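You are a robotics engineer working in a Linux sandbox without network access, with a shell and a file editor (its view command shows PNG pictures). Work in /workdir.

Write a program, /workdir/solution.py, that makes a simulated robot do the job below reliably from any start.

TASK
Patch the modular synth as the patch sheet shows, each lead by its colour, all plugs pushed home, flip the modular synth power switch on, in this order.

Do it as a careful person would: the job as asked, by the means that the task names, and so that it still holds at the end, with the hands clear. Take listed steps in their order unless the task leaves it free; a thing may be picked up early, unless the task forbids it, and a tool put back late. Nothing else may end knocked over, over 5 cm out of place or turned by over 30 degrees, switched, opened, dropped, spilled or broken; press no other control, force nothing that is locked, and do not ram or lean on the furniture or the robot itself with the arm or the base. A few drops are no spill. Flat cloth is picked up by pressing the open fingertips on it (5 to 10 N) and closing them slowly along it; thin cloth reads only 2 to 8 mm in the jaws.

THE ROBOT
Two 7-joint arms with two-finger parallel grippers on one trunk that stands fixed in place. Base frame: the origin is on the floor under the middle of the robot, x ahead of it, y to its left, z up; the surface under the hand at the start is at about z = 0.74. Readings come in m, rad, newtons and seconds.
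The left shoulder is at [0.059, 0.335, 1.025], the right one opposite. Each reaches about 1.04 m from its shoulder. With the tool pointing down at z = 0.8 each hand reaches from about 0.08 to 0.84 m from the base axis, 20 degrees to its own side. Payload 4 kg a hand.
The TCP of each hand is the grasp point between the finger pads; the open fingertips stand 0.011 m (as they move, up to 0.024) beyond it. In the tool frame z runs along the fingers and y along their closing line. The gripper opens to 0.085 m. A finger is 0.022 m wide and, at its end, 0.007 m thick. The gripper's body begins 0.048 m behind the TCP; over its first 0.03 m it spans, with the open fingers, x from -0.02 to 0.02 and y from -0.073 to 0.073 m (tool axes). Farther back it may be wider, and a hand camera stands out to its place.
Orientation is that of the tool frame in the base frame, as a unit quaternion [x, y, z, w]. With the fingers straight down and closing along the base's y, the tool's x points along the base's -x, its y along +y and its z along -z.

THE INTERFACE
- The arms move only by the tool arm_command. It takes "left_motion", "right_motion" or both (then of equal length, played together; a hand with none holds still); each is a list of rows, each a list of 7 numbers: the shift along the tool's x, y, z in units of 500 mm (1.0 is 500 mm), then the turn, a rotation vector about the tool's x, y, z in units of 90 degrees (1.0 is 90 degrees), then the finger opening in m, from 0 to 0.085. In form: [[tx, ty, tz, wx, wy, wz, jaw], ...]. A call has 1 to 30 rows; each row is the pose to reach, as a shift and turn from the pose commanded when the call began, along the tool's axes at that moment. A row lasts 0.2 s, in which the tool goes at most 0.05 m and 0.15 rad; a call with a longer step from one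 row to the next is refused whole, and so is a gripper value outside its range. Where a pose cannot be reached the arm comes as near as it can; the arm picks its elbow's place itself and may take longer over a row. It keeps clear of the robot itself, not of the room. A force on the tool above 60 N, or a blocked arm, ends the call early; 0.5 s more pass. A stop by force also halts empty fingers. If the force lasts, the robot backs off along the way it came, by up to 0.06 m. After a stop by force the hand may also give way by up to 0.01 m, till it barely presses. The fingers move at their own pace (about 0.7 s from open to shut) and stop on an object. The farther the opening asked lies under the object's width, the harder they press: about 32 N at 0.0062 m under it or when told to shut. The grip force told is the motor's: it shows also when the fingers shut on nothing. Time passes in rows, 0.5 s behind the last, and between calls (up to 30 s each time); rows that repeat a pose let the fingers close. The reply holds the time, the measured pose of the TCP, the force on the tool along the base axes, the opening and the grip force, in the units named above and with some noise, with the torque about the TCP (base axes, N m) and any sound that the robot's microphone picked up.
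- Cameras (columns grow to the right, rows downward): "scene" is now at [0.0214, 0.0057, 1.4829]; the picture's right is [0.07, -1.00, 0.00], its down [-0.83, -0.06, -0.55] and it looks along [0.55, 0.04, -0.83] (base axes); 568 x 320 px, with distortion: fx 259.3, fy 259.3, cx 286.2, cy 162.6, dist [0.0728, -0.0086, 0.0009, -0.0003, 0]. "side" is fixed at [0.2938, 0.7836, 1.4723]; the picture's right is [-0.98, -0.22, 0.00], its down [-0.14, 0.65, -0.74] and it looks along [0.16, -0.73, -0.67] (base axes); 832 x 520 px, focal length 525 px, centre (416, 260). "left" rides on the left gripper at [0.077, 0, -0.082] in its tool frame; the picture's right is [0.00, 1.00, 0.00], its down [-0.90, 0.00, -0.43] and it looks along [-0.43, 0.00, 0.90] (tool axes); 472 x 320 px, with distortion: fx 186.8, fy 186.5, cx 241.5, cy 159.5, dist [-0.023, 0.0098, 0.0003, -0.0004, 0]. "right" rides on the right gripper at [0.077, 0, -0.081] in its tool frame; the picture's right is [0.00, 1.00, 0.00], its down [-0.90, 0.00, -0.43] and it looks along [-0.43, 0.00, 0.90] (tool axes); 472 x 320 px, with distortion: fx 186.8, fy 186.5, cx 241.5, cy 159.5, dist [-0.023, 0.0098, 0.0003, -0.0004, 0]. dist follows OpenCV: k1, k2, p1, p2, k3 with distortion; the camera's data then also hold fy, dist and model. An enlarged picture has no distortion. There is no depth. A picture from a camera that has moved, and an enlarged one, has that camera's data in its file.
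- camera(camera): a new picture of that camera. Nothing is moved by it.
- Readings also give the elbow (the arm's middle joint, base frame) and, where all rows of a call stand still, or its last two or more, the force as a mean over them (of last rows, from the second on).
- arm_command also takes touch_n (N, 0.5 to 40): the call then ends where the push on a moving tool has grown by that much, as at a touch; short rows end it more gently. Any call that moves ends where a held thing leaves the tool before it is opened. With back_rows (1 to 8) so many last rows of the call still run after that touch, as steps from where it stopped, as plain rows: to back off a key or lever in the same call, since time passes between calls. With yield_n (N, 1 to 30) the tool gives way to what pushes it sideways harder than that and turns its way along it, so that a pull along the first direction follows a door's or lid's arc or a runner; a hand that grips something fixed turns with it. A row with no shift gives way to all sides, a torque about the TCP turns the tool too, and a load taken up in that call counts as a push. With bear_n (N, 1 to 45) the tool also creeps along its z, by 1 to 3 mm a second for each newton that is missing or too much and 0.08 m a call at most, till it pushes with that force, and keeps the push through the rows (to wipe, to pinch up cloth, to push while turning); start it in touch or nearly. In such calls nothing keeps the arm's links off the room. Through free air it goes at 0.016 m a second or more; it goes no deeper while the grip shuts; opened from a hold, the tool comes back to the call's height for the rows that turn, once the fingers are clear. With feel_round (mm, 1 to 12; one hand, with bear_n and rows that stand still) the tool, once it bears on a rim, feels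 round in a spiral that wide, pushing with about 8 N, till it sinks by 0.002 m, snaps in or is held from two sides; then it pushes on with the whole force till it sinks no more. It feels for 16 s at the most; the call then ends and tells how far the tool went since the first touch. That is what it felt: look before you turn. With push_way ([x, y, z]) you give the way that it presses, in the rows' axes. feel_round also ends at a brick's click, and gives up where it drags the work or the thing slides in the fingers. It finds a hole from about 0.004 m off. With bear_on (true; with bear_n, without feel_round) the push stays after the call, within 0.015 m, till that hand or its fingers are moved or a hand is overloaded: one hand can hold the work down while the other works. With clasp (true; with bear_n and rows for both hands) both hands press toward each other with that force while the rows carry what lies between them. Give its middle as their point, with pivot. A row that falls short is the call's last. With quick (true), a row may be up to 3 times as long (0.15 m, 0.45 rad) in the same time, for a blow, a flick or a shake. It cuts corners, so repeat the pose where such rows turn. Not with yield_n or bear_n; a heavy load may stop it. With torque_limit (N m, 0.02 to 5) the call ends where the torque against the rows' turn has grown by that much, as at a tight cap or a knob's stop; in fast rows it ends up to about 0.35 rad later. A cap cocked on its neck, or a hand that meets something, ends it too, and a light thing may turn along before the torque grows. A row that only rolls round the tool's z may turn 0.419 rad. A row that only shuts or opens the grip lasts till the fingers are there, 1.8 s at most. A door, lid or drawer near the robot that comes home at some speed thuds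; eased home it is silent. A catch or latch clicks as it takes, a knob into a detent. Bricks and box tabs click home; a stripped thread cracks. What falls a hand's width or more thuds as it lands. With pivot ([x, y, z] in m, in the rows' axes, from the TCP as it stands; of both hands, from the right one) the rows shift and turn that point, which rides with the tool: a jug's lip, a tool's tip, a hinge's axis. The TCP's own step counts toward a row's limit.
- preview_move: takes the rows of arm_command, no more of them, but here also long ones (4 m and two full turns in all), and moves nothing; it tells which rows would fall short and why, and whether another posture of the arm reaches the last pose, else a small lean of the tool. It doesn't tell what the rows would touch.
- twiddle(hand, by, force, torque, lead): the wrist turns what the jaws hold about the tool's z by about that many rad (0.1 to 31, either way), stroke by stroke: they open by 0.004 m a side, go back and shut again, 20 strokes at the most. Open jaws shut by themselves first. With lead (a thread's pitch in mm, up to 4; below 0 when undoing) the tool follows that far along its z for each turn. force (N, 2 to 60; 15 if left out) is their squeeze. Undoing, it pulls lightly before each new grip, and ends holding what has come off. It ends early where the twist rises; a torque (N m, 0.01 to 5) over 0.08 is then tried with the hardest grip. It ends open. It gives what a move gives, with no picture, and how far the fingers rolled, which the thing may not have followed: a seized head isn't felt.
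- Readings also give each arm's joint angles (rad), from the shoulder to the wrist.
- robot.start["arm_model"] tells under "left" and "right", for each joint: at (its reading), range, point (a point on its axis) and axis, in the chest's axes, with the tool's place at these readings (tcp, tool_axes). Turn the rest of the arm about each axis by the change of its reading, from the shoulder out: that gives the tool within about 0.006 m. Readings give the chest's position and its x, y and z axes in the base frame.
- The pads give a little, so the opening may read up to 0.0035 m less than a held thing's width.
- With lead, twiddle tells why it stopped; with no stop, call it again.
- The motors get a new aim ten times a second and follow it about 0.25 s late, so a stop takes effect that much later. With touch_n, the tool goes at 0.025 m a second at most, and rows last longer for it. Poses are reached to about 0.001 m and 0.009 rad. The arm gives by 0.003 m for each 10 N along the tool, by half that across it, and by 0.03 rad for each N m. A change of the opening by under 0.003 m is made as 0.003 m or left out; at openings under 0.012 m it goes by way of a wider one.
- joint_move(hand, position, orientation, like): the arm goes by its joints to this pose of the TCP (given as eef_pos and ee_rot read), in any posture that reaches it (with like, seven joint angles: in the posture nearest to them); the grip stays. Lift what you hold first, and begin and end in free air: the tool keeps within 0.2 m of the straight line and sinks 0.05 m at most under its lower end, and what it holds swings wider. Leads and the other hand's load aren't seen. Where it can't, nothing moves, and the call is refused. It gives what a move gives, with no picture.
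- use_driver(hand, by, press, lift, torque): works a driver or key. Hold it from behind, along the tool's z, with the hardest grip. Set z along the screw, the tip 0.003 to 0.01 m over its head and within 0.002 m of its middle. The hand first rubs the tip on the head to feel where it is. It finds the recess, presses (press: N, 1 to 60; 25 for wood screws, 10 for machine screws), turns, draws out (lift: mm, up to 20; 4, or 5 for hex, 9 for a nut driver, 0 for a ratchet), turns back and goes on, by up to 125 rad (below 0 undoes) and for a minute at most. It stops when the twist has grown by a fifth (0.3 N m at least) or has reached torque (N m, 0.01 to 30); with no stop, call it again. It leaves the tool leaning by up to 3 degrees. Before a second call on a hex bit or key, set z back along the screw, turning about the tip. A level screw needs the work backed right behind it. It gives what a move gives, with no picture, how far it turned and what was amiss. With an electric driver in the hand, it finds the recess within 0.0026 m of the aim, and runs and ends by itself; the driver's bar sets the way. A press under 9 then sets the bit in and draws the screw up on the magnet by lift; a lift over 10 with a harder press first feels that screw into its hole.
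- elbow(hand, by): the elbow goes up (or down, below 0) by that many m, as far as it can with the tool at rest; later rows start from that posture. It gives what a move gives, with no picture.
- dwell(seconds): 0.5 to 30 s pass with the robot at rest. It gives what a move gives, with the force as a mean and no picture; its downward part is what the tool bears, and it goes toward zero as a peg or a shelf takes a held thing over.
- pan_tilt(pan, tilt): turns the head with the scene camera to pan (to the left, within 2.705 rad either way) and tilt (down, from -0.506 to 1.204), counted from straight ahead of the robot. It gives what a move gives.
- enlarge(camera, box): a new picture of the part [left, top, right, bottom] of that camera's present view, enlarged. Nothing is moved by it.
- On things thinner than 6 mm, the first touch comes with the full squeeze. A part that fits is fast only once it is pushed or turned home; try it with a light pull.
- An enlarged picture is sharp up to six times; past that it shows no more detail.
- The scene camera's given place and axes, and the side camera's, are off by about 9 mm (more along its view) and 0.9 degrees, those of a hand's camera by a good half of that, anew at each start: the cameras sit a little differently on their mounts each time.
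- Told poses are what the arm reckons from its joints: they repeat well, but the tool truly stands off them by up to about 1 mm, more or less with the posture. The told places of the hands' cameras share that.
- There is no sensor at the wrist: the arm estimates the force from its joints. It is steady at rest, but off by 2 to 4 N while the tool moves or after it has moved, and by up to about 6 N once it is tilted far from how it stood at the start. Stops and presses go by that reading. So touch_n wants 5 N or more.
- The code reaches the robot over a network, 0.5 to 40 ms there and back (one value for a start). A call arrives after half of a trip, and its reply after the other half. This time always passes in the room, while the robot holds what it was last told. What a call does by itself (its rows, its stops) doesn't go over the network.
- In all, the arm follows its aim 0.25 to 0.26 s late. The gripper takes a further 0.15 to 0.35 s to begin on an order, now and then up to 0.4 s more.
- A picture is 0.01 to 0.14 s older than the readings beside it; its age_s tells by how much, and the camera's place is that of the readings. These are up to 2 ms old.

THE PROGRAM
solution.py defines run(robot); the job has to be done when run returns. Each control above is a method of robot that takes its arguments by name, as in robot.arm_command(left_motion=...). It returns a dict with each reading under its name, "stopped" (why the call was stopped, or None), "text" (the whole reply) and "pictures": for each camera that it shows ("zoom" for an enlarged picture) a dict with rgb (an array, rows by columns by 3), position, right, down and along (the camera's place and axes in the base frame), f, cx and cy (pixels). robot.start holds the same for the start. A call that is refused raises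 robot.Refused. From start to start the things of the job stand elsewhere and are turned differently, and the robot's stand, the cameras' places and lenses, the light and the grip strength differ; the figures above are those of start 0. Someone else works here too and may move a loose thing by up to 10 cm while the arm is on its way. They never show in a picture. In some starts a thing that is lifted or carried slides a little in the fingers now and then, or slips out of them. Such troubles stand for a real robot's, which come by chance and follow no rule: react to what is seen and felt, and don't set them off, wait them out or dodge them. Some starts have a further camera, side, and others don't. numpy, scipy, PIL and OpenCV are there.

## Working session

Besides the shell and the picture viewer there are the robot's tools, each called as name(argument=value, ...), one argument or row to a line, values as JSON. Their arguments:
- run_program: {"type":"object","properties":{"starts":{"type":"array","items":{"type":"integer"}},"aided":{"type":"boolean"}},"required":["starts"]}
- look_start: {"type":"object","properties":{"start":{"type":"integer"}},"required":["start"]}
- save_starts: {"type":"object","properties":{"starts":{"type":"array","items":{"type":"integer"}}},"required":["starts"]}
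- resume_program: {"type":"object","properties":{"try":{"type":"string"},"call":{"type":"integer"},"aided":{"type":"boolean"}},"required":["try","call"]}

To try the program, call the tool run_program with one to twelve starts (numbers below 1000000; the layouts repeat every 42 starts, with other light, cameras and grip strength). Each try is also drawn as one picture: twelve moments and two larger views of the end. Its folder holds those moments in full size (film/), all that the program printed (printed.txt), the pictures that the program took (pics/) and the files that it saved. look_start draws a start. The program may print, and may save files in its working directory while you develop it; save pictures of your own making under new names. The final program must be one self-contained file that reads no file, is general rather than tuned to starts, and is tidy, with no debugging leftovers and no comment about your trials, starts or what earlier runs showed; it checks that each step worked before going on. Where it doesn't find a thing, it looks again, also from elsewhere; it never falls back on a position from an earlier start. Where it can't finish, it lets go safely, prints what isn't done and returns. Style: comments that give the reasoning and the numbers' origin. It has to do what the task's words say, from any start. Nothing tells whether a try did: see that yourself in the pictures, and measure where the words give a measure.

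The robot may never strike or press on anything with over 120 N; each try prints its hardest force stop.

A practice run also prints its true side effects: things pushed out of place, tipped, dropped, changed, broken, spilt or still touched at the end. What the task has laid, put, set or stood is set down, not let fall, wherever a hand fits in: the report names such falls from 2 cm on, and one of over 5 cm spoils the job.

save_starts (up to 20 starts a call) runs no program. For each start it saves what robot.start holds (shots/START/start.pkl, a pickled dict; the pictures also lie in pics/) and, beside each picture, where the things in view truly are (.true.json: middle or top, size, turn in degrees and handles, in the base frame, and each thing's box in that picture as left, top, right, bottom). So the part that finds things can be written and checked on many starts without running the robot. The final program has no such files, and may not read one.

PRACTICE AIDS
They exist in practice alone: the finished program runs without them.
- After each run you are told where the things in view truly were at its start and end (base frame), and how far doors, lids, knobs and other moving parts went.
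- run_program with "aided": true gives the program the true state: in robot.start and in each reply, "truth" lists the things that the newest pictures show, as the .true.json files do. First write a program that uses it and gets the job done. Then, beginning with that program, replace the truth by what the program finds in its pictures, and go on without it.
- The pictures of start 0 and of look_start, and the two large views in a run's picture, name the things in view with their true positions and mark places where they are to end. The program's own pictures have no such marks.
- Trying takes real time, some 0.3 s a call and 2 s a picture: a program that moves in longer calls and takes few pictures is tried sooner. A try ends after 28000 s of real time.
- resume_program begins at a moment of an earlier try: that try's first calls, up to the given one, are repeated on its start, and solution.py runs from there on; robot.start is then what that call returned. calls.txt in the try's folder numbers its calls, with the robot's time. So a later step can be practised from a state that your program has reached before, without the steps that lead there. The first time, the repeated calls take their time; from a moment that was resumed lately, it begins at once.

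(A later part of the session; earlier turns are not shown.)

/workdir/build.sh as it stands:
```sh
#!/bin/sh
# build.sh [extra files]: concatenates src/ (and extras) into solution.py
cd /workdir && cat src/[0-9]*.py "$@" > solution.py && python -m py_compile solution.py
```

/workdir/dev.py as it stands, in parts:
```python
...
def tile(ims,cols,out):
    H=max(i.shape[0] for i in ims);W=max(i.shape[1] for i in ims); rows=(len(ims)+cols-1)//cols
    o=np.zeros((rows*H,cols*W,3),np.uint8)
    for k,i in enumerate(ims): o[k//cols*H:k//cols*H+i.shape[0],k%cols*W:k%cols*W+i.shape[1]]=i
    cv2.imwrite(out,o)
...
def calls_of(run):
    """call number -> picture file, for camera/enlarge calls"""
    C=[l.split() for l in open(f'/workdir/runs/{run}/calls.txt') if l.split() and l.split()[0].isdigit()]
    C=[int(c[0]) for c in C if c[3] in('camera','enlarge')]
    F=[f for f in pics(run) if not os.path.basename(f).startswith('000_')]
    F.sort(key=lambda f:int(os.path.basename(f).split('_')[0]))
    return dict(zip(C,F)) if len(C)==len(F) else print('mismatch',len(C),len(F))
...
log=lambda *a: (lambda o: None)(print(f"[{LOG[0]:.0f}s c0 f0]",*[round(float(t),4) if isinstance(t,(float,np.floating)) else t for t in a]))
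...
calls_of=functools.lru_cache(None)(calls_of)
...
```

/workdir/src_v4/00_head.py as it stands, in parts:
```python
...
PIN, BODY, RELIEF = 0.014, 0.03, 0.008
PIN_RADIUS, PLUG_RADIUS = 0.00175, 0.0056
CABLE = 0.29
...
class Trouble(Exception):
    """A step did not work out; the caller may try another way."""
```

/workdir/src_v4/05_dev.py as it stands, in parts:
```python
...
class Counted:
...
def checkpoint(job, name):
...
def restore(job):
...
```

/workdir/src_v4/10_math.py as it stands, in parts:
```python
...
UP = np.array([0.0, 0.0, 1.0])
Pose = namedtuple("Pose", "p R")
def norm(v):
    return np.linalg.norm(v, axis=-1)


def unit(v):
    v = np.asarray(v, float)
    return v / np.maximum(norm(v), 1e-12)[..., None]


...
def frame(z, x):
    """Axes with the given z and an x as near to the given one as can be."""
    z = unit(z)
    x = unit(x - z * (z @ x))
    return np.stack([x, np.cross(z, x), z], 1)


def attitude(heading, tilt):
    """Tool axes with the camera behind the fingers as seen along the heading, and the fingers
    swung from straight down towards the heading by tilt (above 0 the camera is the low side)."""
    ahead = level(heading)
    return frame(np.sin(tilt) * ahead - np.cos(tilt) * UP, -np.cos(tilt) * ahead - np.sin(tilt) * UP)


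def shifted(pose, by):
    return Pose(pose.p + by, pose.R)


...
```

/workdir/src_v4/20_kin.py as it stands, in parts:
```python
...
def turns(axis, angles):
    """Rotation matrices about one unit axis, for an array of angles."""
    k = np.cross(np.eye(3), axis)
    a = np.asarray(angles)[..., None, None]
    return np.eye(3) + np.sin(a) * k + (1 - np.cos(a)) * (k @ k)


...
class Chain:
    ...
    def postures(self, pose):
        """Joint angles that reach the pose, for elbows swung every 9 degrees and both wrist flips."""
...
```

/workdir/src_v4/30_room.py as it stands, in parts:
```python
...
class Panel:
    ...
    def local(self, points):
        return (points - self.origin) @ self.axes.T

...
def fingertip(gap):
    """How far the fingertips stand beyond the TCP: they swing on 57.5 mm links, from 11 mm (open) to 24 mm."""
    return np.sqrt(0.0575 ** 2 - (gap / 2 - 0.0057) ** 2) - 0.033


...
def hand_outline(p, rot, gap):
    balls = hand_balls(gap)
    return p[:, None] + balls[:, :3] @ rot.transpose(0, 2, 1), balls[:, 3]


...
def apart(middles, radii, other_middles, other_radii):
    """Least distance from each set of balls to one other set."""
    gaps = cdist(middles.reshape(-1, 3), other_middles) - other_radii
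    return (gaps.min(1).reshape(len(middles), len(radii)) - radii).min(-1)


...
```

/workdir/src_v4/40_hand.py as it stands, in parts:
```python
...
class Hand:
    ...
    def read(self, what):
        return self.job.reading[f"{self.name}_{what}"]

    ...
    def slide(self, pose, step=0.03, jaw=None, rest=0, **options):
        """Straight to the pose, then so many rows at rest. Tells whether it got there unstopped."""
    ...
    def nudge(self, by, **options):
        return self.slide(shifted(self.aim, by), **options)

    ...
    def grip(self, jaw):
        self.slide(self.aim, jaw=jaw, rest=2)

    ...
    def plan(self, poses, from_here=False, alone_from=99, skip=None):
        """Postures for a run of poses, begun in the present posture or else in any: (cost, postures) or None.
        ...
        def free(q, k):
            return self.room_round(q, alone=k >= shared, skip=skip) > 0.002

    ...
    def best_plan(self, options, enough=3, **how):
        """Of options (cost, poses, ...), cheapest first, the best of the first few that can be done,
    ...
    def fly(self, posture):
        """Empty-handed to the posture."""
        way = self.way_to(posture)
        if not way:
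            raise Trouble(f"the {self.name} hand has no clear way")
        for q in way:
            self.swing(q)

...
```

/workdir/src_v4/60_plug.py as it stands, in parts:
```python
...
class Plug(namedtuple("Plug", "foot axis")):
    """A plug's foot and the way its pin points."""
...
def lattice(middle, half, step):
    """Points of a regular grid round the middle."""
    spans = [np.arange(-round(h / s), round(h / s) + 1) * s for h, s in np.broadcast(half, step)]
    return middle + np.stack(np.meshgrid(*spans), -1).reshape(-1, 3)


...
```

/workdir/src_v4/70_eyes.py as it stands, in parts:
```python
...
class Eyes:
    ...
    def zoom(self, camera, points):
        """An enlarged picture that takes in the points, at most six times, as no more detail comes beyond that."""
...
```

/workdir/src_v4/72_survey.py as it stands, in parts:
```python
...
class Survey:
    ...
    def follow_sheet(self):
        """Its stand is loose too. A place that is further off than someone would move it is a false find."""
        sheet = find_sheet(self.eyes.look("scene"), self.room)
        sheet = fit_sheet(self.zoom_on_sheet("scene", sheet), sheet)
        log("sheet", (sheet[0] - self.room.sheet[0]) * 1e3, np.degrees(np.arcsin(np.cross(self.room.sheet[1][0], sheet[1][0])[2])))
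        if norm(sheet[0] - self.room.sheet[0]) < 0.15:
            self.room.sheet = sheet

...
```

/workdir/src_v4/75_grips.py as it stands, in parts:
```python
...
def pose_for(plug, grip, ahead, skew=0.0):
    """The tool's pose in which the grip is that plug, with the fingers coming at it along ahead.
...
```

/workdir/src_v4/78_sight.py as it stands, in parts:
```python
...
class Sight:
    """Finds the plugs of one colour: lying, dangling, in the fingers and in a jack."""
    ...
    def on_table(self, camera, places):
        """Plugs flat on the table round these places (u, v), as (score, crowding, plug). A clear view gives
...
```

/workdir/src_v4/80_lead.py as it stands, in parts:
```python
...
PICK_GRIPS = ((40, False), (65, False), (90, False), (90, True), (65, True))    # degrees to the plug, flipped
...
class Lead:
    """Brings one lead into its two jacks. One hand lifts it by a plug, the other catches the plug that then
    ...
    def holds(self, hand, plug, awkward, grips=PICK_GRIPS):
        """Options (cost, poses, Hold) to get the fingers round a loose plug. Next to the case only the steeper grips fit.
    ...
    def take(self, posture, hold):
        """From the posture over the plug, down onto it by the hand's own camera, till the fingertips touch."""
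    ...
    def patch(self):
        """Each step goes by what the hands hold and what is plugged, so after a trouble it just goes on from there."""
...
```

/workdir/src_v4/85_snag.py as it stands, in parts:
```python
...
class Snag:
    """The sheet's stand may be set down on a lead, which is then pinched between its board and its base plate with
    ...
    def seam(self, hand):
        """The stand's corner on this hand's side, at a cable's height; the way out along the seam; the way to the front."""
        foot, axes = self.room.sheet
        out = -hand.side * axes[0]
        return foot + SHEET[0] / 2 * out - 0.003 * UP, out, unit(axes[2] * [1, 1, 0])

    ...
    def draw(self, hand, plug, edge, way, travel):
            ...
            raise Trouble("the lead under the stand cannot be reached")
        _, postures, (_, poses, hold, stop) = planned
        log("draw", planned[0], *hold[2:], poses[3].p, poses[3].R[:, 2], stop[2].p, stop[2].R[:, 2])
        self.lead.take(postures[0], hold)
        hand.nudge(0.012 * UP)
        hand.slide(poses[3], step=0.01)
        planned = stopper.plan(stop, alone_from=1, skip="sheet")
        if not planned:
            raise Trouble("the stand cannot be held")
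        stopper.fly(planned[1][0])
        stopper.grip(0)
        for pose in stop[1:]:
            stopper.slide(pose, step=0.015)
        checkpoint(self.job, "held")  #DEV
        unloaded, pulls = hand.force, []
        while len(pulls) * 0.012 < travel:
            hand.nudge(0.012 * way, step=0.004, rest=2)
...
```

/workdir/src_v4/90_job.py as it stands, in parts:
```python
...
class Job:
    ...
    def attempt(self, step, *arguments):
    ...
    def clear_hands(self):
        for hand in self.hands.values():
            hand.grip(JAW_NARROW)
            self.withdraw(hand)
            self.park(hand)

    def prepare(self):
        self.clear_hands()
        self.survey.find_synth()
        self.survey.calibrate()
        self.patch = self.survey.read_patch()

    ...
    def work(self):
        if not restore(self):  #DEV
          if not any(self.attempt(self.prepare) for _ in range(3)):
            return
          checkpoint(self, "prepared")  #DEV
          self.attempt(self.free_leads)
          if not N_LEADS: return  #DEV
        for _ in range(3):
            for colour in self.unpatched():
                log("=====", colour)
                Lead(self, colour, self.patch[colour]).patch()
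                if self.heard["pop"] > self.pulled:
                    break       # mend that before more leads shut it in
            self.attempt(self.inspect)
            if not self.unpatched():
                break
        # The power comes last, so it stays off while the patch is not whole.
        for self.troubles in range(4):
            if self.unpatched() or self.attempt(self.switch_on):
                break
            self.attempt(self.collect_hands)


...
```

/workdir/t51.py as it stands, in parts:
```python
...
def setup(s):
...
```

```bash
cd /workdir && python - <<'E'
from dev import *
ims=[]
for run in ('035_start3','035_start8','035_start38','024_start19','024_start23'):
    C=calls_of(run); L=open(f'runs/{run}/log.txt').read().split('\n')
    print(run,[l for l in L if 'sheet' in l or 'crossing' in l or 'corner' in l or 'outer' in l][:4])
    if run[:3]=='035':
        c=[int(l.split()[1][1:]) for l in L if '] snag' in l][0]; k=max(k for k in C if k<=c)
    else:
        k=sorted(C)[-3]
    print(k,C[k]); ims.append(cv2.resize(cv2.imread(C[k]),(560,315),interpolation=cv2.INTER_AREA))
tile(ims,3,'v/a.png')
E
ls runs/024_start19/pics | tail -12; sed -n 1,200p src/78_sight.py
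```

```text
035_start3 ['[77s c42 f0] sheet [ 0.001   0.0027 -0.0001] -0.0002', "[77s c43 f0] crossing ['pink'] 0.0361", '[77s c44 f0] outer pink Plug(foot=array([0.8681, 0.2683, 0.7452]), axis=array([0.3454, 0.9385, 0.0002]))', '[176s c103 f0] sheet [57.5095 94.4328 -0.2311] 18.5542']
43 /workdir/runs/035_start3/pics/054_zoom.png
035_start8 ['[77s c42 f0] sheet [-0.0122  0.0127  0.0016] -0.0054', "[77s c43 f0] crossing ['red', 'pink'] 0.0151", '[77s c45 f0] outer pink Plug(foot=array([0.7853, 0.2993, 0.7451]), axis=array([ 0.19  ,  0.9818, -0.0002]))', '[111s c69 f0] sheet [ 0.0086 -0.0109 -0.0037] 0.0012']
43 /workdir/runs/035_start8/pics/054_zoom.png
035_start38 ['[78s c42 f0] sheet [ 0.006   0.0031 -0.0015] -0.0015', "[78s c43 f0] crossing ['purple', 'pink'] 0.049", '[78s c45 f0] outer purple Plug(foot=array([0.727 , 0.3831, 0.7466]), axis=array([0.1022, 0.9948, 0.0001]))', '[160s c95 f0] sheet [-31.3931  20.5501  -0.05  ] -7.1222']
43 /workdir/runs/035_start38/pics/054_zoom.png
024_start19 ['[73s c38 f0] corner [ 0.6498 -0.0102  0.7545] [[ 0.1545 -0.988   0.    ]']
43 /workdir/runs/024_start19/pics/053_zoom.png
024_start23 ['[72s c38 f0] corner [0.7242 0.1783 0.7535] [[ 0.091  -0.9959  0.    ]']
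43 /workdir/runs/024_start23/pics/054_zoom.png
049_side.json
049_side.png
050_zoom.json
050_zoom.png
051_zoom.json
051_zoom.png
053_zoom.json
053_zoom.png
057_zoom.json
057_zoom.png
068_zoom.json
068_zoom.png
# ---------------------------------------------------------------- seeing one lead

class Sight:
    """Finds the plugs of one colour: lying, dangling, in the fingers and in a jack."""

    def __init__(self, job, colour):
        self.job, self.eyes, self.room, self.colour = job, job.eyes, job.room, colour

    def lying(self, view, near, half, axes, count=1):
        """Finds at the height of near and with the slope of the axes, which is what lets one camera do."""
        def on_its_level(plug):
            return [(plug.at(-BODY / 2)[2] - near[2]) / 0.0003, (plug.axis[2] - axes[0, 2]) / 0.02]

        return find_plugs([view], self.colour, lattice(near, (*half, 0), 0.0025), axes, on_its_level, count, strict=True)

    def in_space(self, views, near, half, step, axes, **how):
        """Finds anywhere in a box on which two of the views agree."""
        found = find_plugs(views, self.colour, lattice(near, half, step), axes, **how) if len(views) > 1 else []
        for find in found:  #DEV
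            log("in_air", find.score, find.plug.foot, find.plug.axis, find.agree)  #DEV
            shot(views, find.plug)  #DEV
        return [find for find in found if find.score > 0.36 and sorted(find.agree)[-2] >= 14]

    def crowding(self, view, plug):
        """The share of the table beside the plug, where the fingers come down, that other leads take up."""
        beside = np.r_[-20:-7:2, 8:21:2][:, None] * 0.001 * np.cross(plug.axis, UP)
        spots = plug.at(np.linspace(-BODY, 0, 12)[:, None, None]) + beside
        return sum(view.sample(spots, view.masks[colour]).mean() for colour in COLOURS if colour != self.colour)

    def on_table(self, camera, places):
        """Plugs flat on the table round these places (u, v), as (score, crowding, plug). A clear view gives
        a plug over 0.6; cables, wooden blocks and the sheet's drawing come to 0.5."""
        found = []
        for u, v in places:
            near = self.room.panel.place([u, v, PLUG_RADIUS - PANEL_HEIGHT])
            view = self.eyes.zoom(camera, lattice(near, (0.12, 0.2, 0), 0.04))
            found += [(score, self.crowding(view, plug), plug) for score, plug, agree in self.lying(view, near, (0.17, 0.24), flat_axes(), 3)
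                      if score > 0.57 and agree[0] >= 20 and not self.eyes.behind_arm(view, plug.foot)]     # the gripper has bluish glints
        return found

    def over_synth(self):
        """Plugs that have come down on the synth or on other leads, from the head and both parked hands."""
        found = []
        for u in (-0.17, 0.05, 0.27):
            near, half = self.room.panel.place([u, 0.02, 0.025]), (0.19, 0.125, 0.085)
            views = self.eyes.zooms(lattice(near, (0.15, 0.1, 0.05), 0.05))
            found += [(score, 0, plug) for score, plug, _ in self.in_space(views, near, half, 0.004, axes_round(UP, 180), count=3, strict=True)
                      if score > 0.5]
        return found

    def find_loose(self):
        """The lead's plugs as (crowding, plug). After a trouble it may lie anywhere, so it is sought more widely."""
        for hand in self.job.hands.values():
            self.job.park(hand)
        self.job.survey.follow_synth()
        self.job.survey.follow_sheet()
        found = self.on_table("scene", itertools.product((-0.28, 0.05, 0.38), (-0.13, 0.15)))
        if self.job.troubles or not found:
            # The head takes a raised plug for one further off on the table.
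            head = self.eyes.lens("scene")
            raised = [item for item in self.over_synth() if item[2].at(-BODY / 2)[2] > self.room.table + 0.009]
            found = raised + [item for item in found if all(norm(head.project(item[2].foot) - head.project(plug.foot)) > 6
                                                            for _, _, plug in raised)]
        for hand in self.job.hands.values():
            if not found:
                u = 0.05 - 0.3 * hand.side
                target = self.room.panel.place([u, 0.02, -PANEL_HEIGHT])
                hand.fly_to([self.eyes.facing(hand, target, attitude(0, np.radians(tilt)), 0.45) for tilt in (-10, 5, -25)])
                found = self.on_table(hand.name, [(u, -0.13), (u, 0.15)])
        plugs = []
        for _, crowding, plug in sorted(found, key=lambda item: -item[0]):
            if all(norm(plug.at(-BODY / 2) - other.at(-BODY / 2)) > 0.05 for _, other in plugs):
                plugs.append((crowding, plug))
        log("loose", [(round(float(s), 2), round(float(c), 2), p.foot) for s, c, p in found])
        if not plugs:
            raise Trouble("the lead is not to be seen")
        return plugs[:2]

    def look_again(self, hand, plug):
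        """The lying plug, as the hand's own camera sees it."""
        axes = turns(UP, np.radians(np.arange(-15, 16, 5))) @ plug.axis
        found = self.lying(self.eyes.zoom(hand.name, plug.surroundings(0.05)), plug.at(-BODY / 2), (0.025, 0.025), axes)
        log("lying", [(float(s), p.foot - plug.foot, p.axis, a) for s, p, a in found])
        if not found or found[0].score < 0.45:
            raise Trouble("the plug is not where it was")
        return found[0].plug

    def dangling(self, cameras, near, half, step):
        """The hanging plug, if it is in that box. The cable's curl may hold it level."""
        box = lattice(near, np.add(half, 0.03), 0.01)
        views = [self.eyes.zoom(camera, box) for camera in cameras if self.eyes.lens(camera).shows(near, 10)]
        found = self.in_space(views, near, half, step, axes_round(-UP, 110))
        return found[0].plug if found else None

    def settled(self, cameras, plug):
        """The dangling plug, once two looks find it in the same place."""
        near, plug = plug.at(-BODY / 2), None
        for _ in range(6):
            before, plug = plug, self.dangling(cameras, near, (0.03,) * 3, 0.003)
            if plug and before and norm(plug.foot - before.foot) < 0.0025:
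                return plug
            self.job.call("dwell", seconds=0.6 if plug and not before else 2.0)
        raise Trouble("the dangling plug is not to be seen at rest")

    def in_hand(self, hand, cameras, mounts):
        """Measure the held plug, which lies in the plane between the pads, but may have slid or turned in it.
        Tells whether it was plain to see."""
        hand.check_hold()
        pose, was = hand.pose, hand.held
        around = was.to_room(pose).surroundings(0.03)
        views = [self.eyes.zoom(camera, around) for camera in cameras if self.eyes.lens(camera).shows(around.mean(0), 10)]
        for view in views:
            view.remount(mounts[view.camera])
            aside = (view.p - pose.p) @ pose.R[:, 1]
            if abs(aside) > 0.015:      # the nearer finger hides part of it; 2 mm are added for the arm's error
                finger = itertools.product((-0.013, 0.013), np.sign(aside) * np.array([PLUG_RADIUS, 0.013]), (-0.04, 0.027))
                view.hide(pose.p + np.array(list(finger)) @ pose.R.T)

        def between_pads(plug):
            # What the views cannot tell (one camera alone sees no depth) stays as it was.
            grip = plug.to_tool(pose)
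            return [grip.at(-BODY / 2)[1] / 0.0015, grip.axis[1] / 0.02, *(grip.foot - was.foot) / 0.005, *(grip.axis - was.axis) / 0.15]

        middles = lattice(np.array([0, 0, 0.022]), (0.02, 0.002, 0.02), (0.002, 0.001, 0.002))
        axes = flat_axes(5)[:, [0, 2, 1]]
        found = find_plugs(views, self.colour, pose.p + middles @ pose.R.T, axes[axes @ was.axis > 0.4] @ pose.R.T,
                           between_pads, like=was.to_room(pose))
        for score, plug, agree in found:  #DEV
            grip = plug.to_tool(pose)  #DEV
            log("in_hand", hand.name, score, grip.foot * 1e3, np.degrees(np.arctan2(grip.axis[0], grip.axis[2])), grip.axis[1], agree, hand.gap)  #DEV
            shot(views, plug)  #DEV
        plain = bool(found) and found[0].score > 0.37 and max(found[0].agree) >= 16
        if plain:
            hand.held = found[0].plug.to_tool(pose)
        return plain

    def check_grip(self, hand):
        return self.in_hand(hand, (hand.name, "scene"), self.eyes.mounts)

    def standing(self, views, jack):
        """How high this lead's plug stands in the jack, as each view has it that shows it plainly."""
        mouth = self.room.panel.jack(jack)
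        middles = lattice(mouth + (BODY / 2 + 0.005) * UP, (0.001, 0.001, 0.007), 0.001)

        def upright(plug):
            return [*(plug.foot - mouth)[:2] / 0.0007, *plug.axis[:2] / 0.02]

        found = [find for view in views for find in find_plugs([view], self.colour, middles, -UP[None], upright, like=Plug(mouth, -UP))]
        log("standing", jack, [(round(float(s), 2), a[0], round(float(p.foot[2] - mouth[2]) * 1e3, 1)) for s, p, a in found])
        return [plug.foot[2] - mouth[2] for score, plug, agree in found if score > 0.45 and agree[0] >= 20]
```

View /workdir/v/a.png

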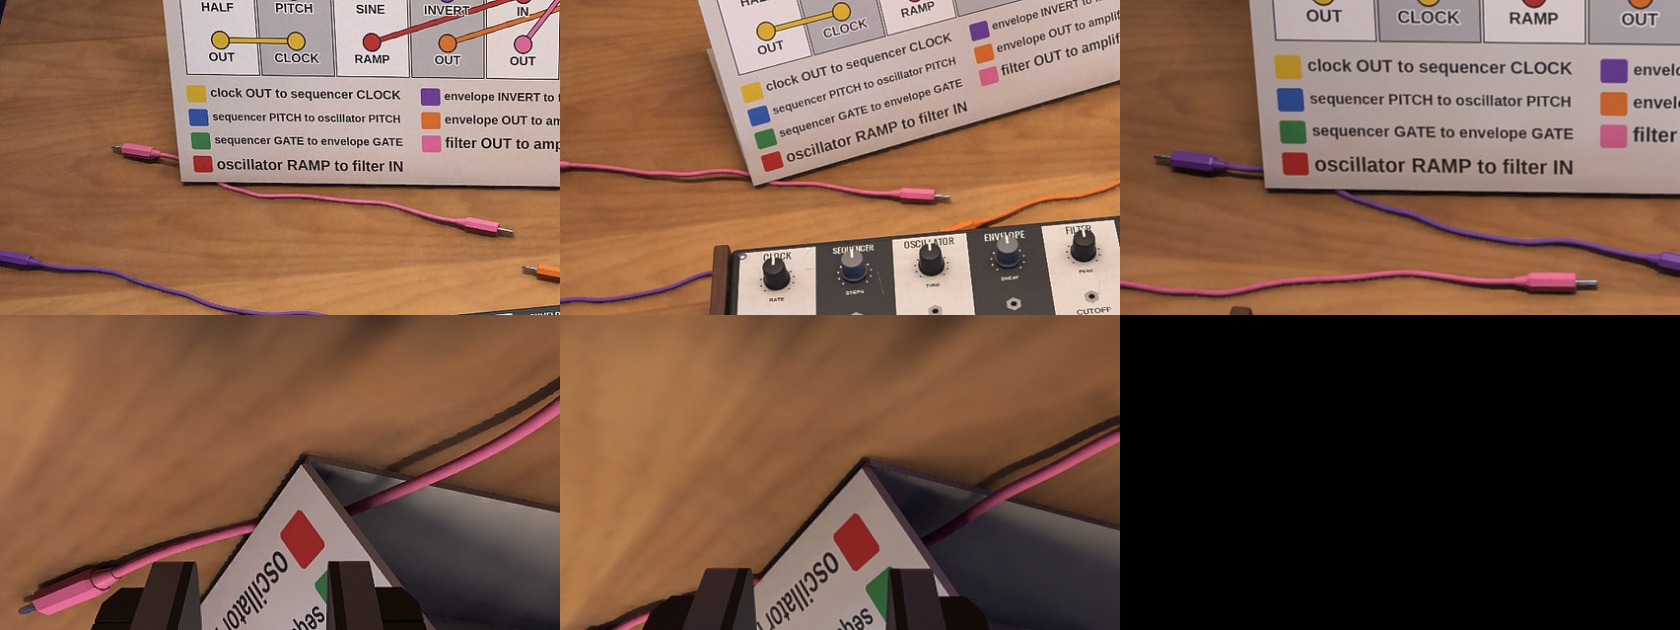

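```bash
cd /workdir && cat > x12.py <<'E'


# experiment: hairpin pull of the inner plug
N_LEADS = 0
HEADS = (90, 45)
def inner_plug(self):
    corner, out, front = self.seam(self.hand)
    near = self.crossing - 0.13 * out + 0.04 * front
    found = [(score, plug, colour) for colour in self.colours
             for score, _, plug in Sight(self.job, colour).on_table("scene", [self.room.panel.local(near)[:2]])
             if (plug.foot - self.crossing) @ out < 0 < (plug.foot - corner) @ front < 0.5 * norm(plug.foot - self.crossing) + 0.02
             and norm(plug.foot - self.crossing) < CABLE + BODY]
    log("inner", [(s, p.foot, c) for s, p, c in found])
    return min(found, key=lambda item: self.colours.index(item[2]) * 0 - item[0] + 10 * abs(np.cross(item[1].axis, unit(item[1].foot - self.crossing))[2]))[1:]

def stops2(self, stopper):
    corner, out, front = self.seam(self.hand)
    options = []
    for up, turn, tilt in itertools.product((0.03, 0.04), (30, 15), (45, 55, 35, 65)):
        axes = attitude(np.arctan2(front[1], front[0]) + self.hand.side * np.radians(turn), -np.radians(tilt))
        pose = Pose(corner + up * self.room.sheet[1][1] + 0.014 * out - (fingertip(0) - 0.016) * axes[:, 2], axes)
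        wide = shifted(pose, 0.016 * out)
        poses = [shifted(wide, 0.03 * UP - 0.09 * axes[:, 2]), shifted(wide, -0.05 * axes[:, 2]), wide, pose]
        planned = stopper.plan(poses[:3], alone_from=0, skip="sheet")
        if planned:
            options.append((60 * up + 0.3 * planned[0], poses))
    return options

def free2(self):
    job = self.job
    hand = self.hand; stopper = hand.other
    corner, out, front = self.seam(hand)
    plug, colour = inner_plug(self)
    self.lead = Lead(job, colour, job.patch[colour])
    L, d = norm(plug.at(-BODY) - self.crossing), norm(self.crossing - corner)
    way = unit(out + 0.15 * front)
    stops = stops2(self, stopper)
    log("L d", L, d, len(stops))
    options = []
    for cost, come, hold in self.lead.holds(hand, plug, True, PICK_GRIPS):
        for head, pitch, roll in itertools.product(HEADS, (0, 0.3), (0, 0.3, 0.6)):
            def at(rear, angle):
                a = np.cos(angle) * out + np.sin(angle) * front
                ax = np.cos(pitch) * a - np.sin(pitch) * UP
                return pose_for(Plug(rear + (0.012 + 0.03 * pitch) * UP + BODY * ax, ax), hold.grip, unit(frame(ax, -UP)[:, 0] - np.tan(roll) * np.cross(UP, a)) if False else turns(ax, roll) @ frame(ax, -UP)[:, 0])
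            start, end = (self.crossing + 0.015 * front + t * way for t in (L - 0.035, L + 2 * d + 0.03))
            via = self.crossing + min(0.7 * L, 0.07) * front + 0.03 * UP
            poses = [at(via, np.radians(110)), at(start, np.radians(head)), at(end, np.radians(head))]
            middles, radii = hand_outline(poses[1].p[None], poses[1].R[None], 2 * PLUG_RADIUS)
            for more, stop in stops:
                room = apart(*hand_outline(stop[2].p[None], stop[2].R[None], 0), middles[0], radii)[0]
                if room > 0.008:
                    options.append((cost + more + (90 - head) / 20 + 2 * pitch + 2 * roll + 200 * max(0, 0.025 - room),
                                    come + [shifted(come[1], 0.03 * UP)] + poses, hold, stop))
                    break
    log("options", len(options))
    planned = hand.best_plan(options, alone_from=0)
    if not planned:
        raise Trouble("unreachable")
    _, postures, (_, poses, hold, stop) = planned
    log("draw", planned[0], *hold[2:], poses[4].p, poses[4].R[:, 2], stop[3].p, stop[3].R[:, 2])
    self.lead.take(postures[0], hold)
    hand.nudge(0.03 * UP)
    for pose in poses[3:5]:
        hand.slide(pose, step=0.015)
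    planned = stopper.plan(stop[:3], alone_from=1, skip="sheet")
    if not planned:
        raise Trouble("the stand cannot be held")
    stopper.fly(planned[1][0])
    stopper.grip(0)
    for pose in stop[1:]:
        stopper.slide(pose, step=0.015)
    checkpoint(job, "held")
    box = lattice(corner, (0.05, 0.08, 0.02), 0.02)
    unloaded, pulls, travel = hand.force, [], norm(poses[5].p - poses[4].p) + 0.03
    s0 = stopper.force
    while len(pulls) * 0.012 < travel:
        if len(pulls) % 2 == 0:
            job.eyes.zoom("scene", box); job.eyes.zoom(hand.name, box)
        hand.nudge(0.012 * way, step=0.004, rest=2)
        pulls.append((unloaded - hand.force) @ way)
        log("pull", len(pulls), round(pulls[-1], 1), hand.gap, np.round(stopper.force - s0, 1), np.round((stopper.pose.p - stop[3].p) * 1e3))
        if pulls[-1] > 32 or len(pulls) > 5 and max(pulls) > 6 and max(pulls[-3:]) < 4:
            break
    hand.nudge(-0.002 * max(pulls[-1], 0) * way)
    for pose in stop[2::-1]:
        stopper.slide(pose)
    job.eyes.zoom("scene", box); job.eyes.zoom(hand.name, box)

def run(robot):
    job = Job(Counted(robot))
    if not restore(job):
        job.prepare()
        checkpoint(job, "prepared")
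    job.clear_hands()
    job.survey.follow_sheet()
    snag = Snag(job)
    job.attempt(free2, snag)
E
cat > t52.py <<'E'
from t51 import *
import dev
src=open('x12.py').read()
G=Snag.free.__globals__
exec(src,G)
for s in map(int,sys.argv[1:]):
    F,j,S,plug=setup(s); G['inner_plug']=lambda self:(plug,'pink'); j.patch={'pink':[(4,2),(5,0)]}
    G['log']=lambda *a:print(*a) if a[0] in('L d','options','draw','TROUBLE') else None
    Lead.take=lambda *a:(_ for _ in ()).throw(Trouble('planned ok'))
    j.attempt(G['free2'],S)
E
export OMP_NUM_THREADS=1; time python t52.py 3 8 38
```

```text
L d 0.23002817218766924 0.036 4
options 132
draw 11.051017733326697 Plug(foot=array([0.019 , 0.    , 0.0199]), axis=array([1., 0., 0.])) [ 0.2612 -0.1383 -0.9553] 0 0.022 [0.7794 0.3764 0.7788] [ 0.2927 -0.0406 -0.9553] [0.8282 0.222  0.7727] [ 0.759   0.3081 -0.5736]
TROUBLE planned ok
L d 0.10006477901839389 0.014999999999999994 10
options 0
TROUBLE unreachable
L d 0.22002945257396794 0.04800000000000001 7
options 288
draw 5.6705808519573075 Plug(foot=array([0.019 , 0.    , 0.0199]), axis=array([1., 0., 0.])) [ 0.  0. -1.] 0 0.022 [0.6428 0.4512 0.7742] [ 0.022  -0.2947 -0.9553] [0.7157 0.3265 0.775 ] [ 0.5843  0.3982 -0.7071]
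TROUBLE planned ok
real	0m6.469s
user	0m6.227s
sys	0m0.093s
```

```bash
cd /workdir && ./build.sh x12.py
```

```text
(no output)
```

run_program(
  starts=[3,38],
)

```text
start 3: the program ran to its end; ended at 98 s after 55 calls; force stops 0; side effects: ms pink b is still touched; picture: runs/039_start3/film.png
truly, at the start (base frame, m): yellow patch lead middle [0.353, 0.203, 0.743]; yellow plug middle [0.353, 0.377, 0.746], turned -5.0 degrees; yellow plug middle [0.352, 0.029, 0.746], turned -5.0 degrees; blue patch lead middle [0.384, -0.346, 0.743]; blue plug middle [0.357, -0.174, 0.746], turned 5.0 degrees; blue plug middle [0.411, -0.518, 0.746], turned 5.0 degrees; green patch lead middle [0.398, 0.181, 0.743]; green plug middle [0.414, 0.354, 0.746], turned -10.0 degrees; green plug middle [0.381, 0.008, 0.746], turned -9.0 degrees; red patch lead middle [0.375, -0.2, 0.743]; red plug middle [0.331, -0.032, 0.746], turned 10.0 degrees; red plug middle [0.419, -0.369, 0.746], turned 11.0 degrees; purple patch lead middle [0.678, 0.194, 0.743]; purple plug middle [0.736, 0.358, 0.746], turned -23.0 degrees; purple plug middle [0.621, 0.03, 0.746], turned -24.0 degrees; orange patch lead middle [0.609, -0.261, 0.743]
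truly, at the end (base frame, m): yellow patch lead middle [0.353, 0.203, 0.743]; yellow plug middle [0.353, 0.377, 0.746], turned -5.0 degrees; yellow plug middle [0.352, 0.029, 0.746], turned -5.0 degrees; blue patch lead middle [0.384, -0.346, 0.743]; blue plug middle [0.357, -0.174, 0.746], turned 5.0 degrees; blue plug middle [0.411, -0.518, 0.746], turned 5.0 degrees; green patch lead middle [0.398, 0.181, 0.743]; green plug middle [0.414, 0.354, 0.746], turned -10.0 degrees; green plug middle [0.381, 0.008, 0.746], turned -9.0 degrees; red patch lead middle [0.375, -0.2, 0.743]; red plug middle [0.331, -0.032, 0.746], turned 10.0 degrees; red plug middle [0.419, -0.369, 0.746], turned 11.0 degrees; purple patch lead middle [0.678, 0.194, 0.743]; purple plug middle [0.736, 0.358, 0.746], turned -23.0 degrees; purple plug middle [0.621, 0.03, 0.746], turned -24.0 degrees; orange patch lead middle [0.609, -0.261, 0.743]

start 38: the program ran to its end; ended at 156 s after 107 calls; force stops 0; side effects: ms purple b is still touched; picture: runs/039_start38/film.png
truly, at the start (base frame, m): yellow patch lead middle [0.332, 0.301, 0.743]; yellow plug middle [0.368, 0.472, 0.746], turned -17.0 degrees; yellow plug middle [0.295, 0.131, 0.746], turned -17.0 degrees; blue patch lead middle [0.29, -0.216, 0.743]; blue plug middle [0.3, -0.042, 0.746], turned -8.0 degrees; blue plug middle [0.278, -0.39, 0.746], turned -8.0 degrees; green patch lead middle [0.292, 0.231, 0.743]; green plug middle [0.306, 0.404, 0.746], turned -9.0 degrees; green plug middle [0.278, 0.057, 0.746], turned -8.0 degrees; red patch lead middle [0.323, -0.102, 0.743]; red plug middle [0.329, 0.072, 0.746], turned -6.0 degrees; red plug middle [0.316, -0.276, 0.746],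 turned -6.0 degrees; purple patch lead middle [0.693, 0.206, 0.744]; purple plug middle [0.722, 0.376, 0.746], turned -14.0 degrees; purple plug middle [0.663, 0.034, 0.746], turned 170.0 degrees; orange patch lead middle [0.592, -0.126, 0.743]
truly, at the end (base frame, m): yellow patch lead middle [0.332, 0.301, 0.743]; yellow plug middle [0.368, 0.472, 0.746], turned -17.0 degrees; yellow plug middle [0.295, 0.131, 0.746], turned -17.0 degrees; blue patch lead middle [0.29, -0.216, 0.743]; blue plug middle [0.3, -0.042, 0.746], turned -8.0 degrees; blue plug middle [0.278, -0.39, 0.746], turned -8.0 degrees; green patch lead middle [0.292, 0.231, 0.743]; green plug middle [0.306, 0.404, 0.746], turned -9.0 degrees; green plug middle [0.278, 0.057, 0.746], turned -8.0 degrees; red patch lead middle [0.323, -0.102, 0.743]; red plug middle [0.329, 0.072, 0.746], turned -6.0 degrees; red plug middle [0.316, -0.276, 0.746], turned -6.0 degrees; purple patch lead middle [0.666, 0.42, 0.747]; purple plug middle [0.733, 0.268, 0.75], turned -139.0 degrees; purple plug middle [0.602, 0.557, 0.753], turned 91.0 degrees; orange patch lead middle [0.564, -0.124, 0.743]
```

```bash
cd /workdir && for s in 3 38; do sed -n '/snag/,$p' runs/039_start$s/log.txt | cut -c1-200; done; python - <<'E'
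from dev import *
C=calls_of('039_start38'); K=sorted(C)[-18:]
ims=[cv2.resize(cv2.imread(C[k]),(420,260),interpolation=cv2.INTER_AREA) for k in K[-16:]]
tile(ims,4,'v/a.png')
E
```

```text
[77s c43 f0] snag {'yellow': 0.0, 'green': 0.0, 'blue': 0.0, 'red': 0.54, 'purple': 0.0, 'orange': 0.0, 'pink': 1.0}
[77s c43 f0] crossing ['pink'] 0.0361
[77s c44 f0] inner [(np.float64(0.6879648537910541), array([ 0.7239, -0.0646,  0.7447]), 'pink')]
[77s c44 f0] L d 0.2278 0.0361 4
[77s c44 f0] options 108
[77s c44 f0] draw 11.2083 Plug(foot=array([0.019 , 0.    , 0.0199]), axis=array([1., 0., 0.])) [ 0.2715 -0.1168 -0.9553] 0 0.022 [0.7771 0.3752 0.7787] [ 0.2927 -0.0406 -0.9553] [0.8273 0.2229 0.7729]
[92s c49 f0] lying [(0.8791110622181542, array([ 0.0012,  0.0035, -0.    ]), array([-0.3524, -0.9358, -0.0002]), [34])]
[93s c51 f0] lying [(0.8468133293383644, array([ 0.0004,  0.0025, -0.    ]), array([-0.3544, -0.9351, -0.0007]), [37])]
[95s c53 f0] touch [-0.0012  0.0002  0.0034] True [ 0.9 -0.3  0.3]
[98s c55 f0] gap 0.0091 30.1
[98s c55 f0] TROUBLE the fingers missed the plug
[78s c43 f0] snag {'yellow': 0.0, 'green': 0.0, 'blue': 0.0, 'red': 0.0, 'purple': 1.0, 'orange': 0.0, 'pink': 0.79}
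[78s c43 f0] crossing ['purple', 'pink'] 0.049
[78s c45 f0] inner [(np.float64(0.8837892180978436), array([0.6631, 0.0251, 0.7468]), 'purple'), (np.float64(0.7656124955192256), array([0.6465, 0.1036, 0.7468]), 'pink')]
[78s c45 f0] L d 0.2147 0.049 7
[78s c45 f0] options 285
[78s c45 f0] draw 5.3939 Plug(foot=array([0.019 , 0.    , 0.0199]), axis=array([1., 0., 0.])) [ 0.      0.0001 -1.    ] 0 0.022 [0.6419 0.4391 0.776 ] [-0. -0. -1.] [0.7138 0.326  0.775 ] [ 0.6774  0.
[94s c50 f0] lying [(0.9625466653358465, array([-0.0007,  0.0014,  0.    ]), array([-0.1743, -0.9847, -0.0004]), [38])]
[95s c52 f0] lying [(0.9268193995167777, array([0.    , 0.0003, 0.    ]), array([-0.168 , -0.9858,  0.0001]), [38])]
[97s c54 f0] touch [-0.0004 -0.0005 -0.0027] True [-0.3  0.2  2.4]
[100s c56 f0] gap 0.0115 39.4
[123s c69 f0] pull 1 0.7 0.0115 [ 1.1 -0.6  0.1] [-0. -0. -1.]
[124s c70 f0] pull 2 2.0 0.0115 [ 1.  -1.  -0.5] [-0. -0. -1.]
[126s c73 f0] pull 3 2.6 0.0115 [-0.8  1.7 -1.2] [-1.  2. -1.]
[128s c74 f0] pull 4 6.5 0.0115 [-0.1  5.1 -1.7] [-4.  5. -0.]
[130s c77 f0] pull 5 12.7 0.0115 [-1.7  8.9 -1.3] [-7. 10.  1.]
[131s c78 f0] pull 6 14.9 0.0115 [-1.9 12.8 -0.1] [-10.  14.   2.]
[133s c81 f0] pull 7 19.5 0.0115 [-2.9 16.6 -1. ] [-13.  18.   3.]
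[135s c82 f0] pull 8 23.2 0.0115 [-2.8 20.9 -0.4] [-15.  21.   4.]
[136s c85 f0] pull 9 24.8 0.0118 [-2.7 24.7 -0.4] [-17.  24.   5.]
[138s c86 f0] pull 10 21.0 0.0115 [-2.5 20.3 -1.7] [-13.  19.   4.]
[140s c89 f0] pull 11 26.8 0.0115 [-1.3 23.6  0. ] [-15.  23.   5.]
[142s c90 f0] pull 12 29.5 0.0115 [-3.4 28.6  1.7] [-18.  27.   6.]
[144s c93 f0] pull 13 28.7 0.0115 [-1.7 28.7  0.9] [-17.  26.   6.]
[146s c94 f0] STOPPED stopped in row 6 (left hand): the arm was blocked; the commanded pose is now the measured one
[146s c94 f0] pull 14 4.7 0.0111 [-0.1  3.1  1.2] [-20.  31.   8.]
[148s c97 f0] pull 15 9.1 0.0111 [-1.4  8.2 -1. ] [-24.  35.   8.]
[149s c98 f0] pull 16 16.0 0.0111 [-1.3 14.9  0.2] [-28.  41.  10.]
[151s c101 f0] pull 17 22.3 0.0111 [-1.9 19.4  0.5] [-30.  45.  11.]
```

View /workdir/v/a.png

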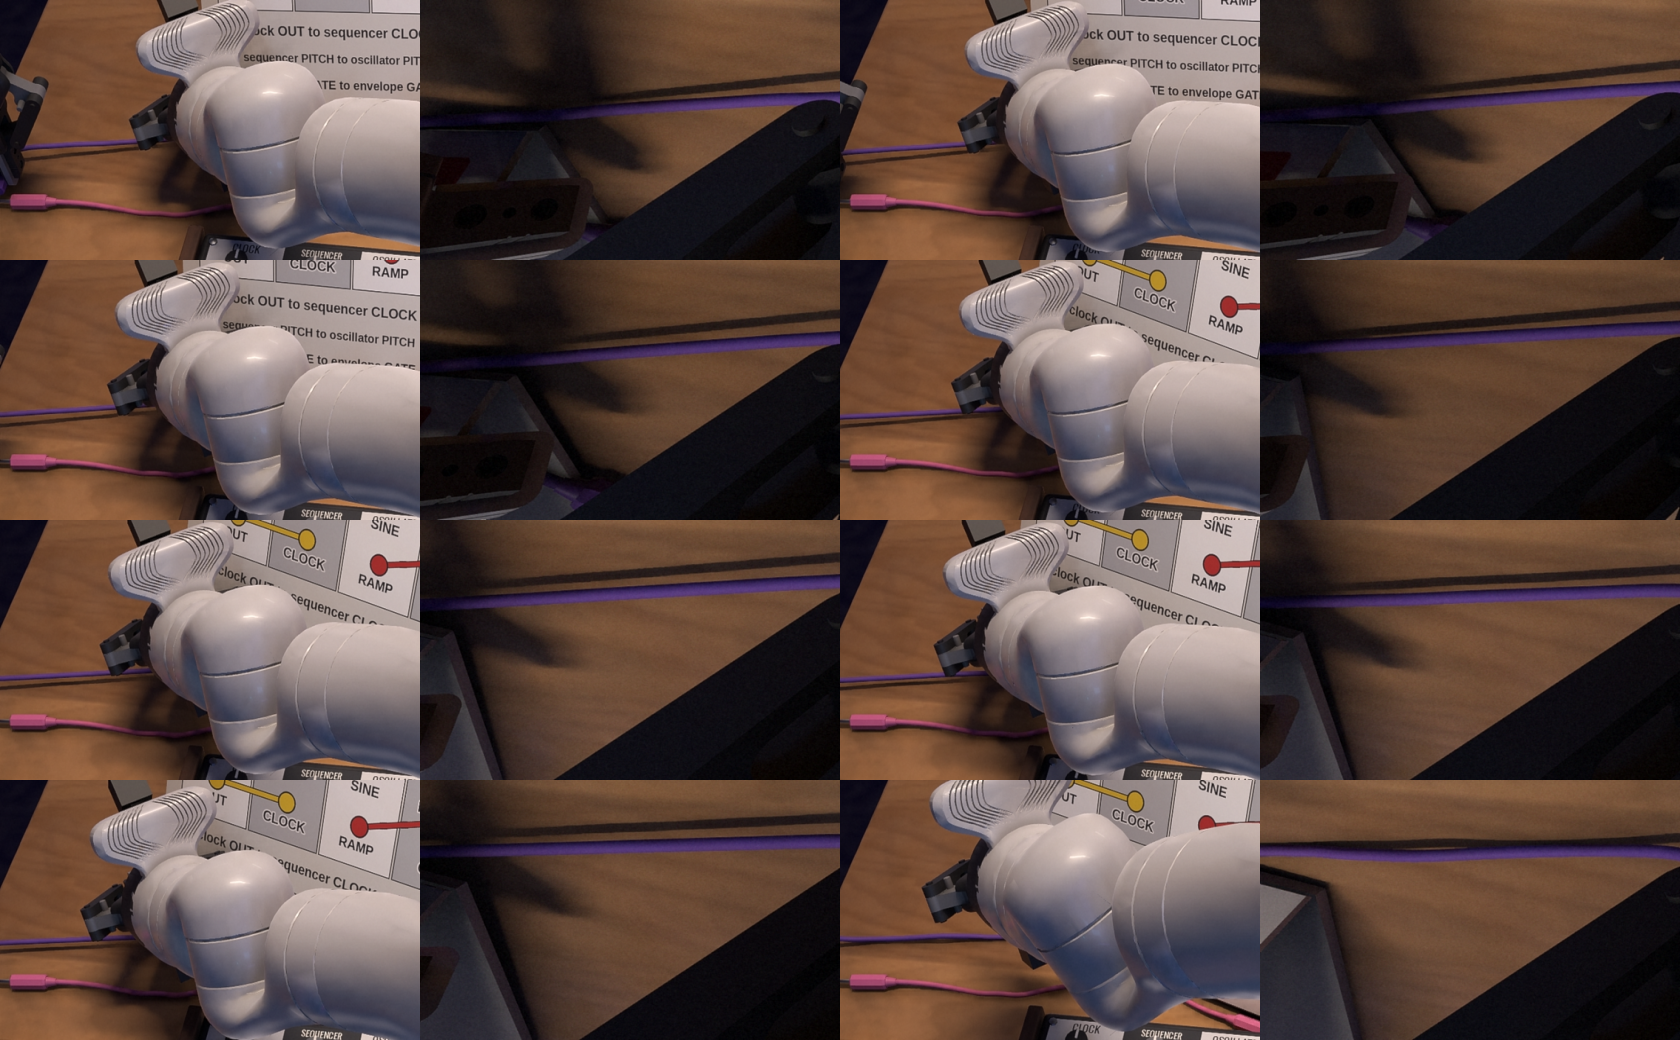

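```bash
cd /workdir && cat src/10_math.py | sed -n 1,57p && grep -n "class Plug" -A32 src/60_plug.py && grep -n "def follow_sheet" -B22 -A22 src/72_survey.py
```

```text
# ---------------------------------------------------------------- geometry

UP = np.array([0.0, 0.0, 1.0])
Pose = namedtuple("Pose", "p R")


def norm(v):
    return np.linalg.norm(v, axis=-1)


def unit(v):
    v = np.asarray(v, float)
    return v / np.maximum(norm(v), 1e-12)[..., None]


def wrapped(angle):
    return (angle + np.pi) % (2 * np.pi) - np.pi


def rotation(vector):
    return Rotation.from_rotvec(np.array(vector, float)).as_matrix()


def turn_of(matrix):
    return Rotation.from_matrix(matrix).as_rotvec()


def orthonormal(matrix):
    return Rotation.from_matrix(matrix).as_matrix()


def level(heading):
    return np.array([np.cos(heading), np.sin(heading), 0.0])


def frame(z, x):
    """Axes with the given z and an x as near to the given one as can be."""
    z = unit(z)
    x = unit(x - z * (z @ x))
    return np.stack([x, np.cross(z, x), z], 1)


def attitude(heading, tilt):
    """Tool axes with the camera behind the fingers as seen along the heading, and the fingers
    swung from straight down towards the heading by tilt (above 0 the camera is the low side)."""
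    ahead = level(heading)
    return frame(np.sin(tilt) * ahead - np.cos(tilt) * UP, -np.cos(tilt) * ahead - np.sin(tilt) * UP)


def shifted(pose, by):
    return Pose(pose.p + by, pose.R)


def between(a, b, share):
    return Pose(a.p + share * (b.p - a.p), a.R @ rotation(share * turn_of(a.R.T @ b.R)))


3:class Plug(namedtuple("Plug", "foot axis")):
4-    """A plug's foot and the way its pin points."""
5-
6-    def at(self, along):
7-        return self.foot + along * self.axis
8-
9-    def to_room(self, pose):
10-        return Plug(pose.p + pose.R @ self.foot, pose.R @ self.axis)
11-
12-    def to_tool(self, pose):
13-        return Plug((self.foot - pose.p) @ pose.R, self.axis @ pose.R)
14-
15-    def surroundings(self, margin):
16-        return lattice(self.at(-BODY / 2), (margin,) * 3, margin)
17-
18-
19-# Spots round a plug as (along, aside, weight), in mm: its colour fills the body and runs on into the cable,
20-# but lies neither beside the body nor round the pin.
21-PLUG_SPOTS = np.array([(t, s, 1 / 12) for t in (-3, -11, -19, -27) for s in (-3.3, 0, 3.3)]
22-                      + [(t, s, -1 / 16) for t in (-3, -11, -19, -27) for s in (-9, 9)]
23-                      + [(t, s, -0.07) for t in (5, 11) for s in (-3.5, 0, 3.5)]
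24-                      + [(-34, 0, 0.1), (-40, 0, 0.1), (-41, -6.5, -0.05), (-41, 6.5, -0.05)])
25-# Points of its outline as (along, aside, over), in m: the body's sides, the cable's sleeve, and the foot's rim,
26-# which bulges "over" the axis where the plug is seen aslant. The pin's sides come last.
27-PLUG_RIMS = np.array([(t, side * r, over) for t, r, over in
28-                      [(t, PLUG_RADIUS, 0) for t in np.linspace(-0.002, 0.003 - BODY, 11)]
29-                      + [(-BODY - t, 0.0038 - 0.16 * t, 0) for t in (0.002, 0.0045, 0.007, 0.01)]
30-                      + [(0, s, np.sqrt(0.005 ** 2 - s * s)) for s in (0.0024, 0.0029, 0.0034, 0.0039)]
31-                      + [(t, PIN_RADIUS, 0) for t in (0.0035, 0.006, 0.0085, 0.011)] for side in (-1, 1)])
32-ON_PIN = PLUG_RIMS[:, 0] > 0
33-
34-
35-def plug_rims(view, plug, rims=PLUG_RIMS[~ON_PIN]):
56-        self.eyes.learn_whites(views + [scene], panel)
57-
58-    def refit(self, views, panel):
59-        """Take the panel to be where the views show it, within 10 mm of the given one, if they show it well enough."""
60-        height = self.room.panel.origin[2]
61-        panel, _, agreed = fit_panel(views, Panel((*panel.origin[:2], height), panel.yaw), {}, (0.01, 0.005, 0.002), 0.005, lift_play=1e-4)
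62-        log("synth", [v.camera for v in views], (panel.origin - self.room.panel.origin) * 1e3, panel.yaw - self.room.panel.yaw, agreed)
63-        if agreed > 0.3:    # leads, fingers and their shadows hide up to half of the rims
64-            self.room.panel = panel
65-        return agreed > 0.3
66-
67-    def follow_synth(self):
68-        """The synth stands loose: 7 N sideways slide it, and someone may move it."""
69-        if not self.refit([self.zoom_on("scene", self.room.panel)], self.room.panel):
70-            for camera in self.eyes.mounts:
71-                panel = find_panel(self.eyes.look(camera))
72-                if panel and self.refit([self.zoom_on(camera, panel)], panel):
73-                    break
74-
75-    def zoom_on_sheet(self, camera, sheet):
76-        return self.eyes.zoom(camera, sheet[0] + on_sheet([-0.08, 1.08], [[-0.08], [1.08]]).reshape(-1, 3) @ sheet[1])
77-
78:    def follow_sheet(self):
79-        """Its stand is loose too. A place that is further off than someone would move it is a false find."""
80-        sheet = find_sheet(self.eyes.look("scene"), self.room)
81-        sheet = fit_sheet(self.zoom_on_sheet("scene", sheet), sheet)
82-        log("sheet", (sheet[0] - self.room.sheet[0]) * 1e3, np.degrees(np.arcsin(np.cross(self.room.sheet[1][0], sheet[1][0])[2])))
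83-        if norm(sheet[0] - self.room.sheet[0]) < 0.15:
84-            self.room.sheet = sheet
85-
86-    def register(self):
87-        """The hand cameras' errors as the arms now stand, found on the panel itself, so that the arms' own
88-        errors of about 1 mm drop out."""
89-        panel = self.room.panel
90-        views = [self.eyes.look(name) for name in self.job.hands if self.eyes.lens(name).shows(panel.place(plate_rims()[0])).mean() > 0.3]
91-        if not views or not self.refit(views, panel):
92-            raise Trouble("the synth is not where it was")
93-        mounts = dict(self.eyes.mounts)
94-        for view in views:
95-            _, fitted, agreed = fit_panel([view], self.room.panel, {view.camera: mounts[view.camera]}, (0.004, 0.002), 1e-6, 0.002)
96-            log("registered", view.camera, (fitted[view.camera] - mounts[view.camera]) * 1e3, agreed)
97-            mounts.update(fitted if agreed > 0.3 else {})
98-        return mounts
99-
100-    def read_patch(self):
```

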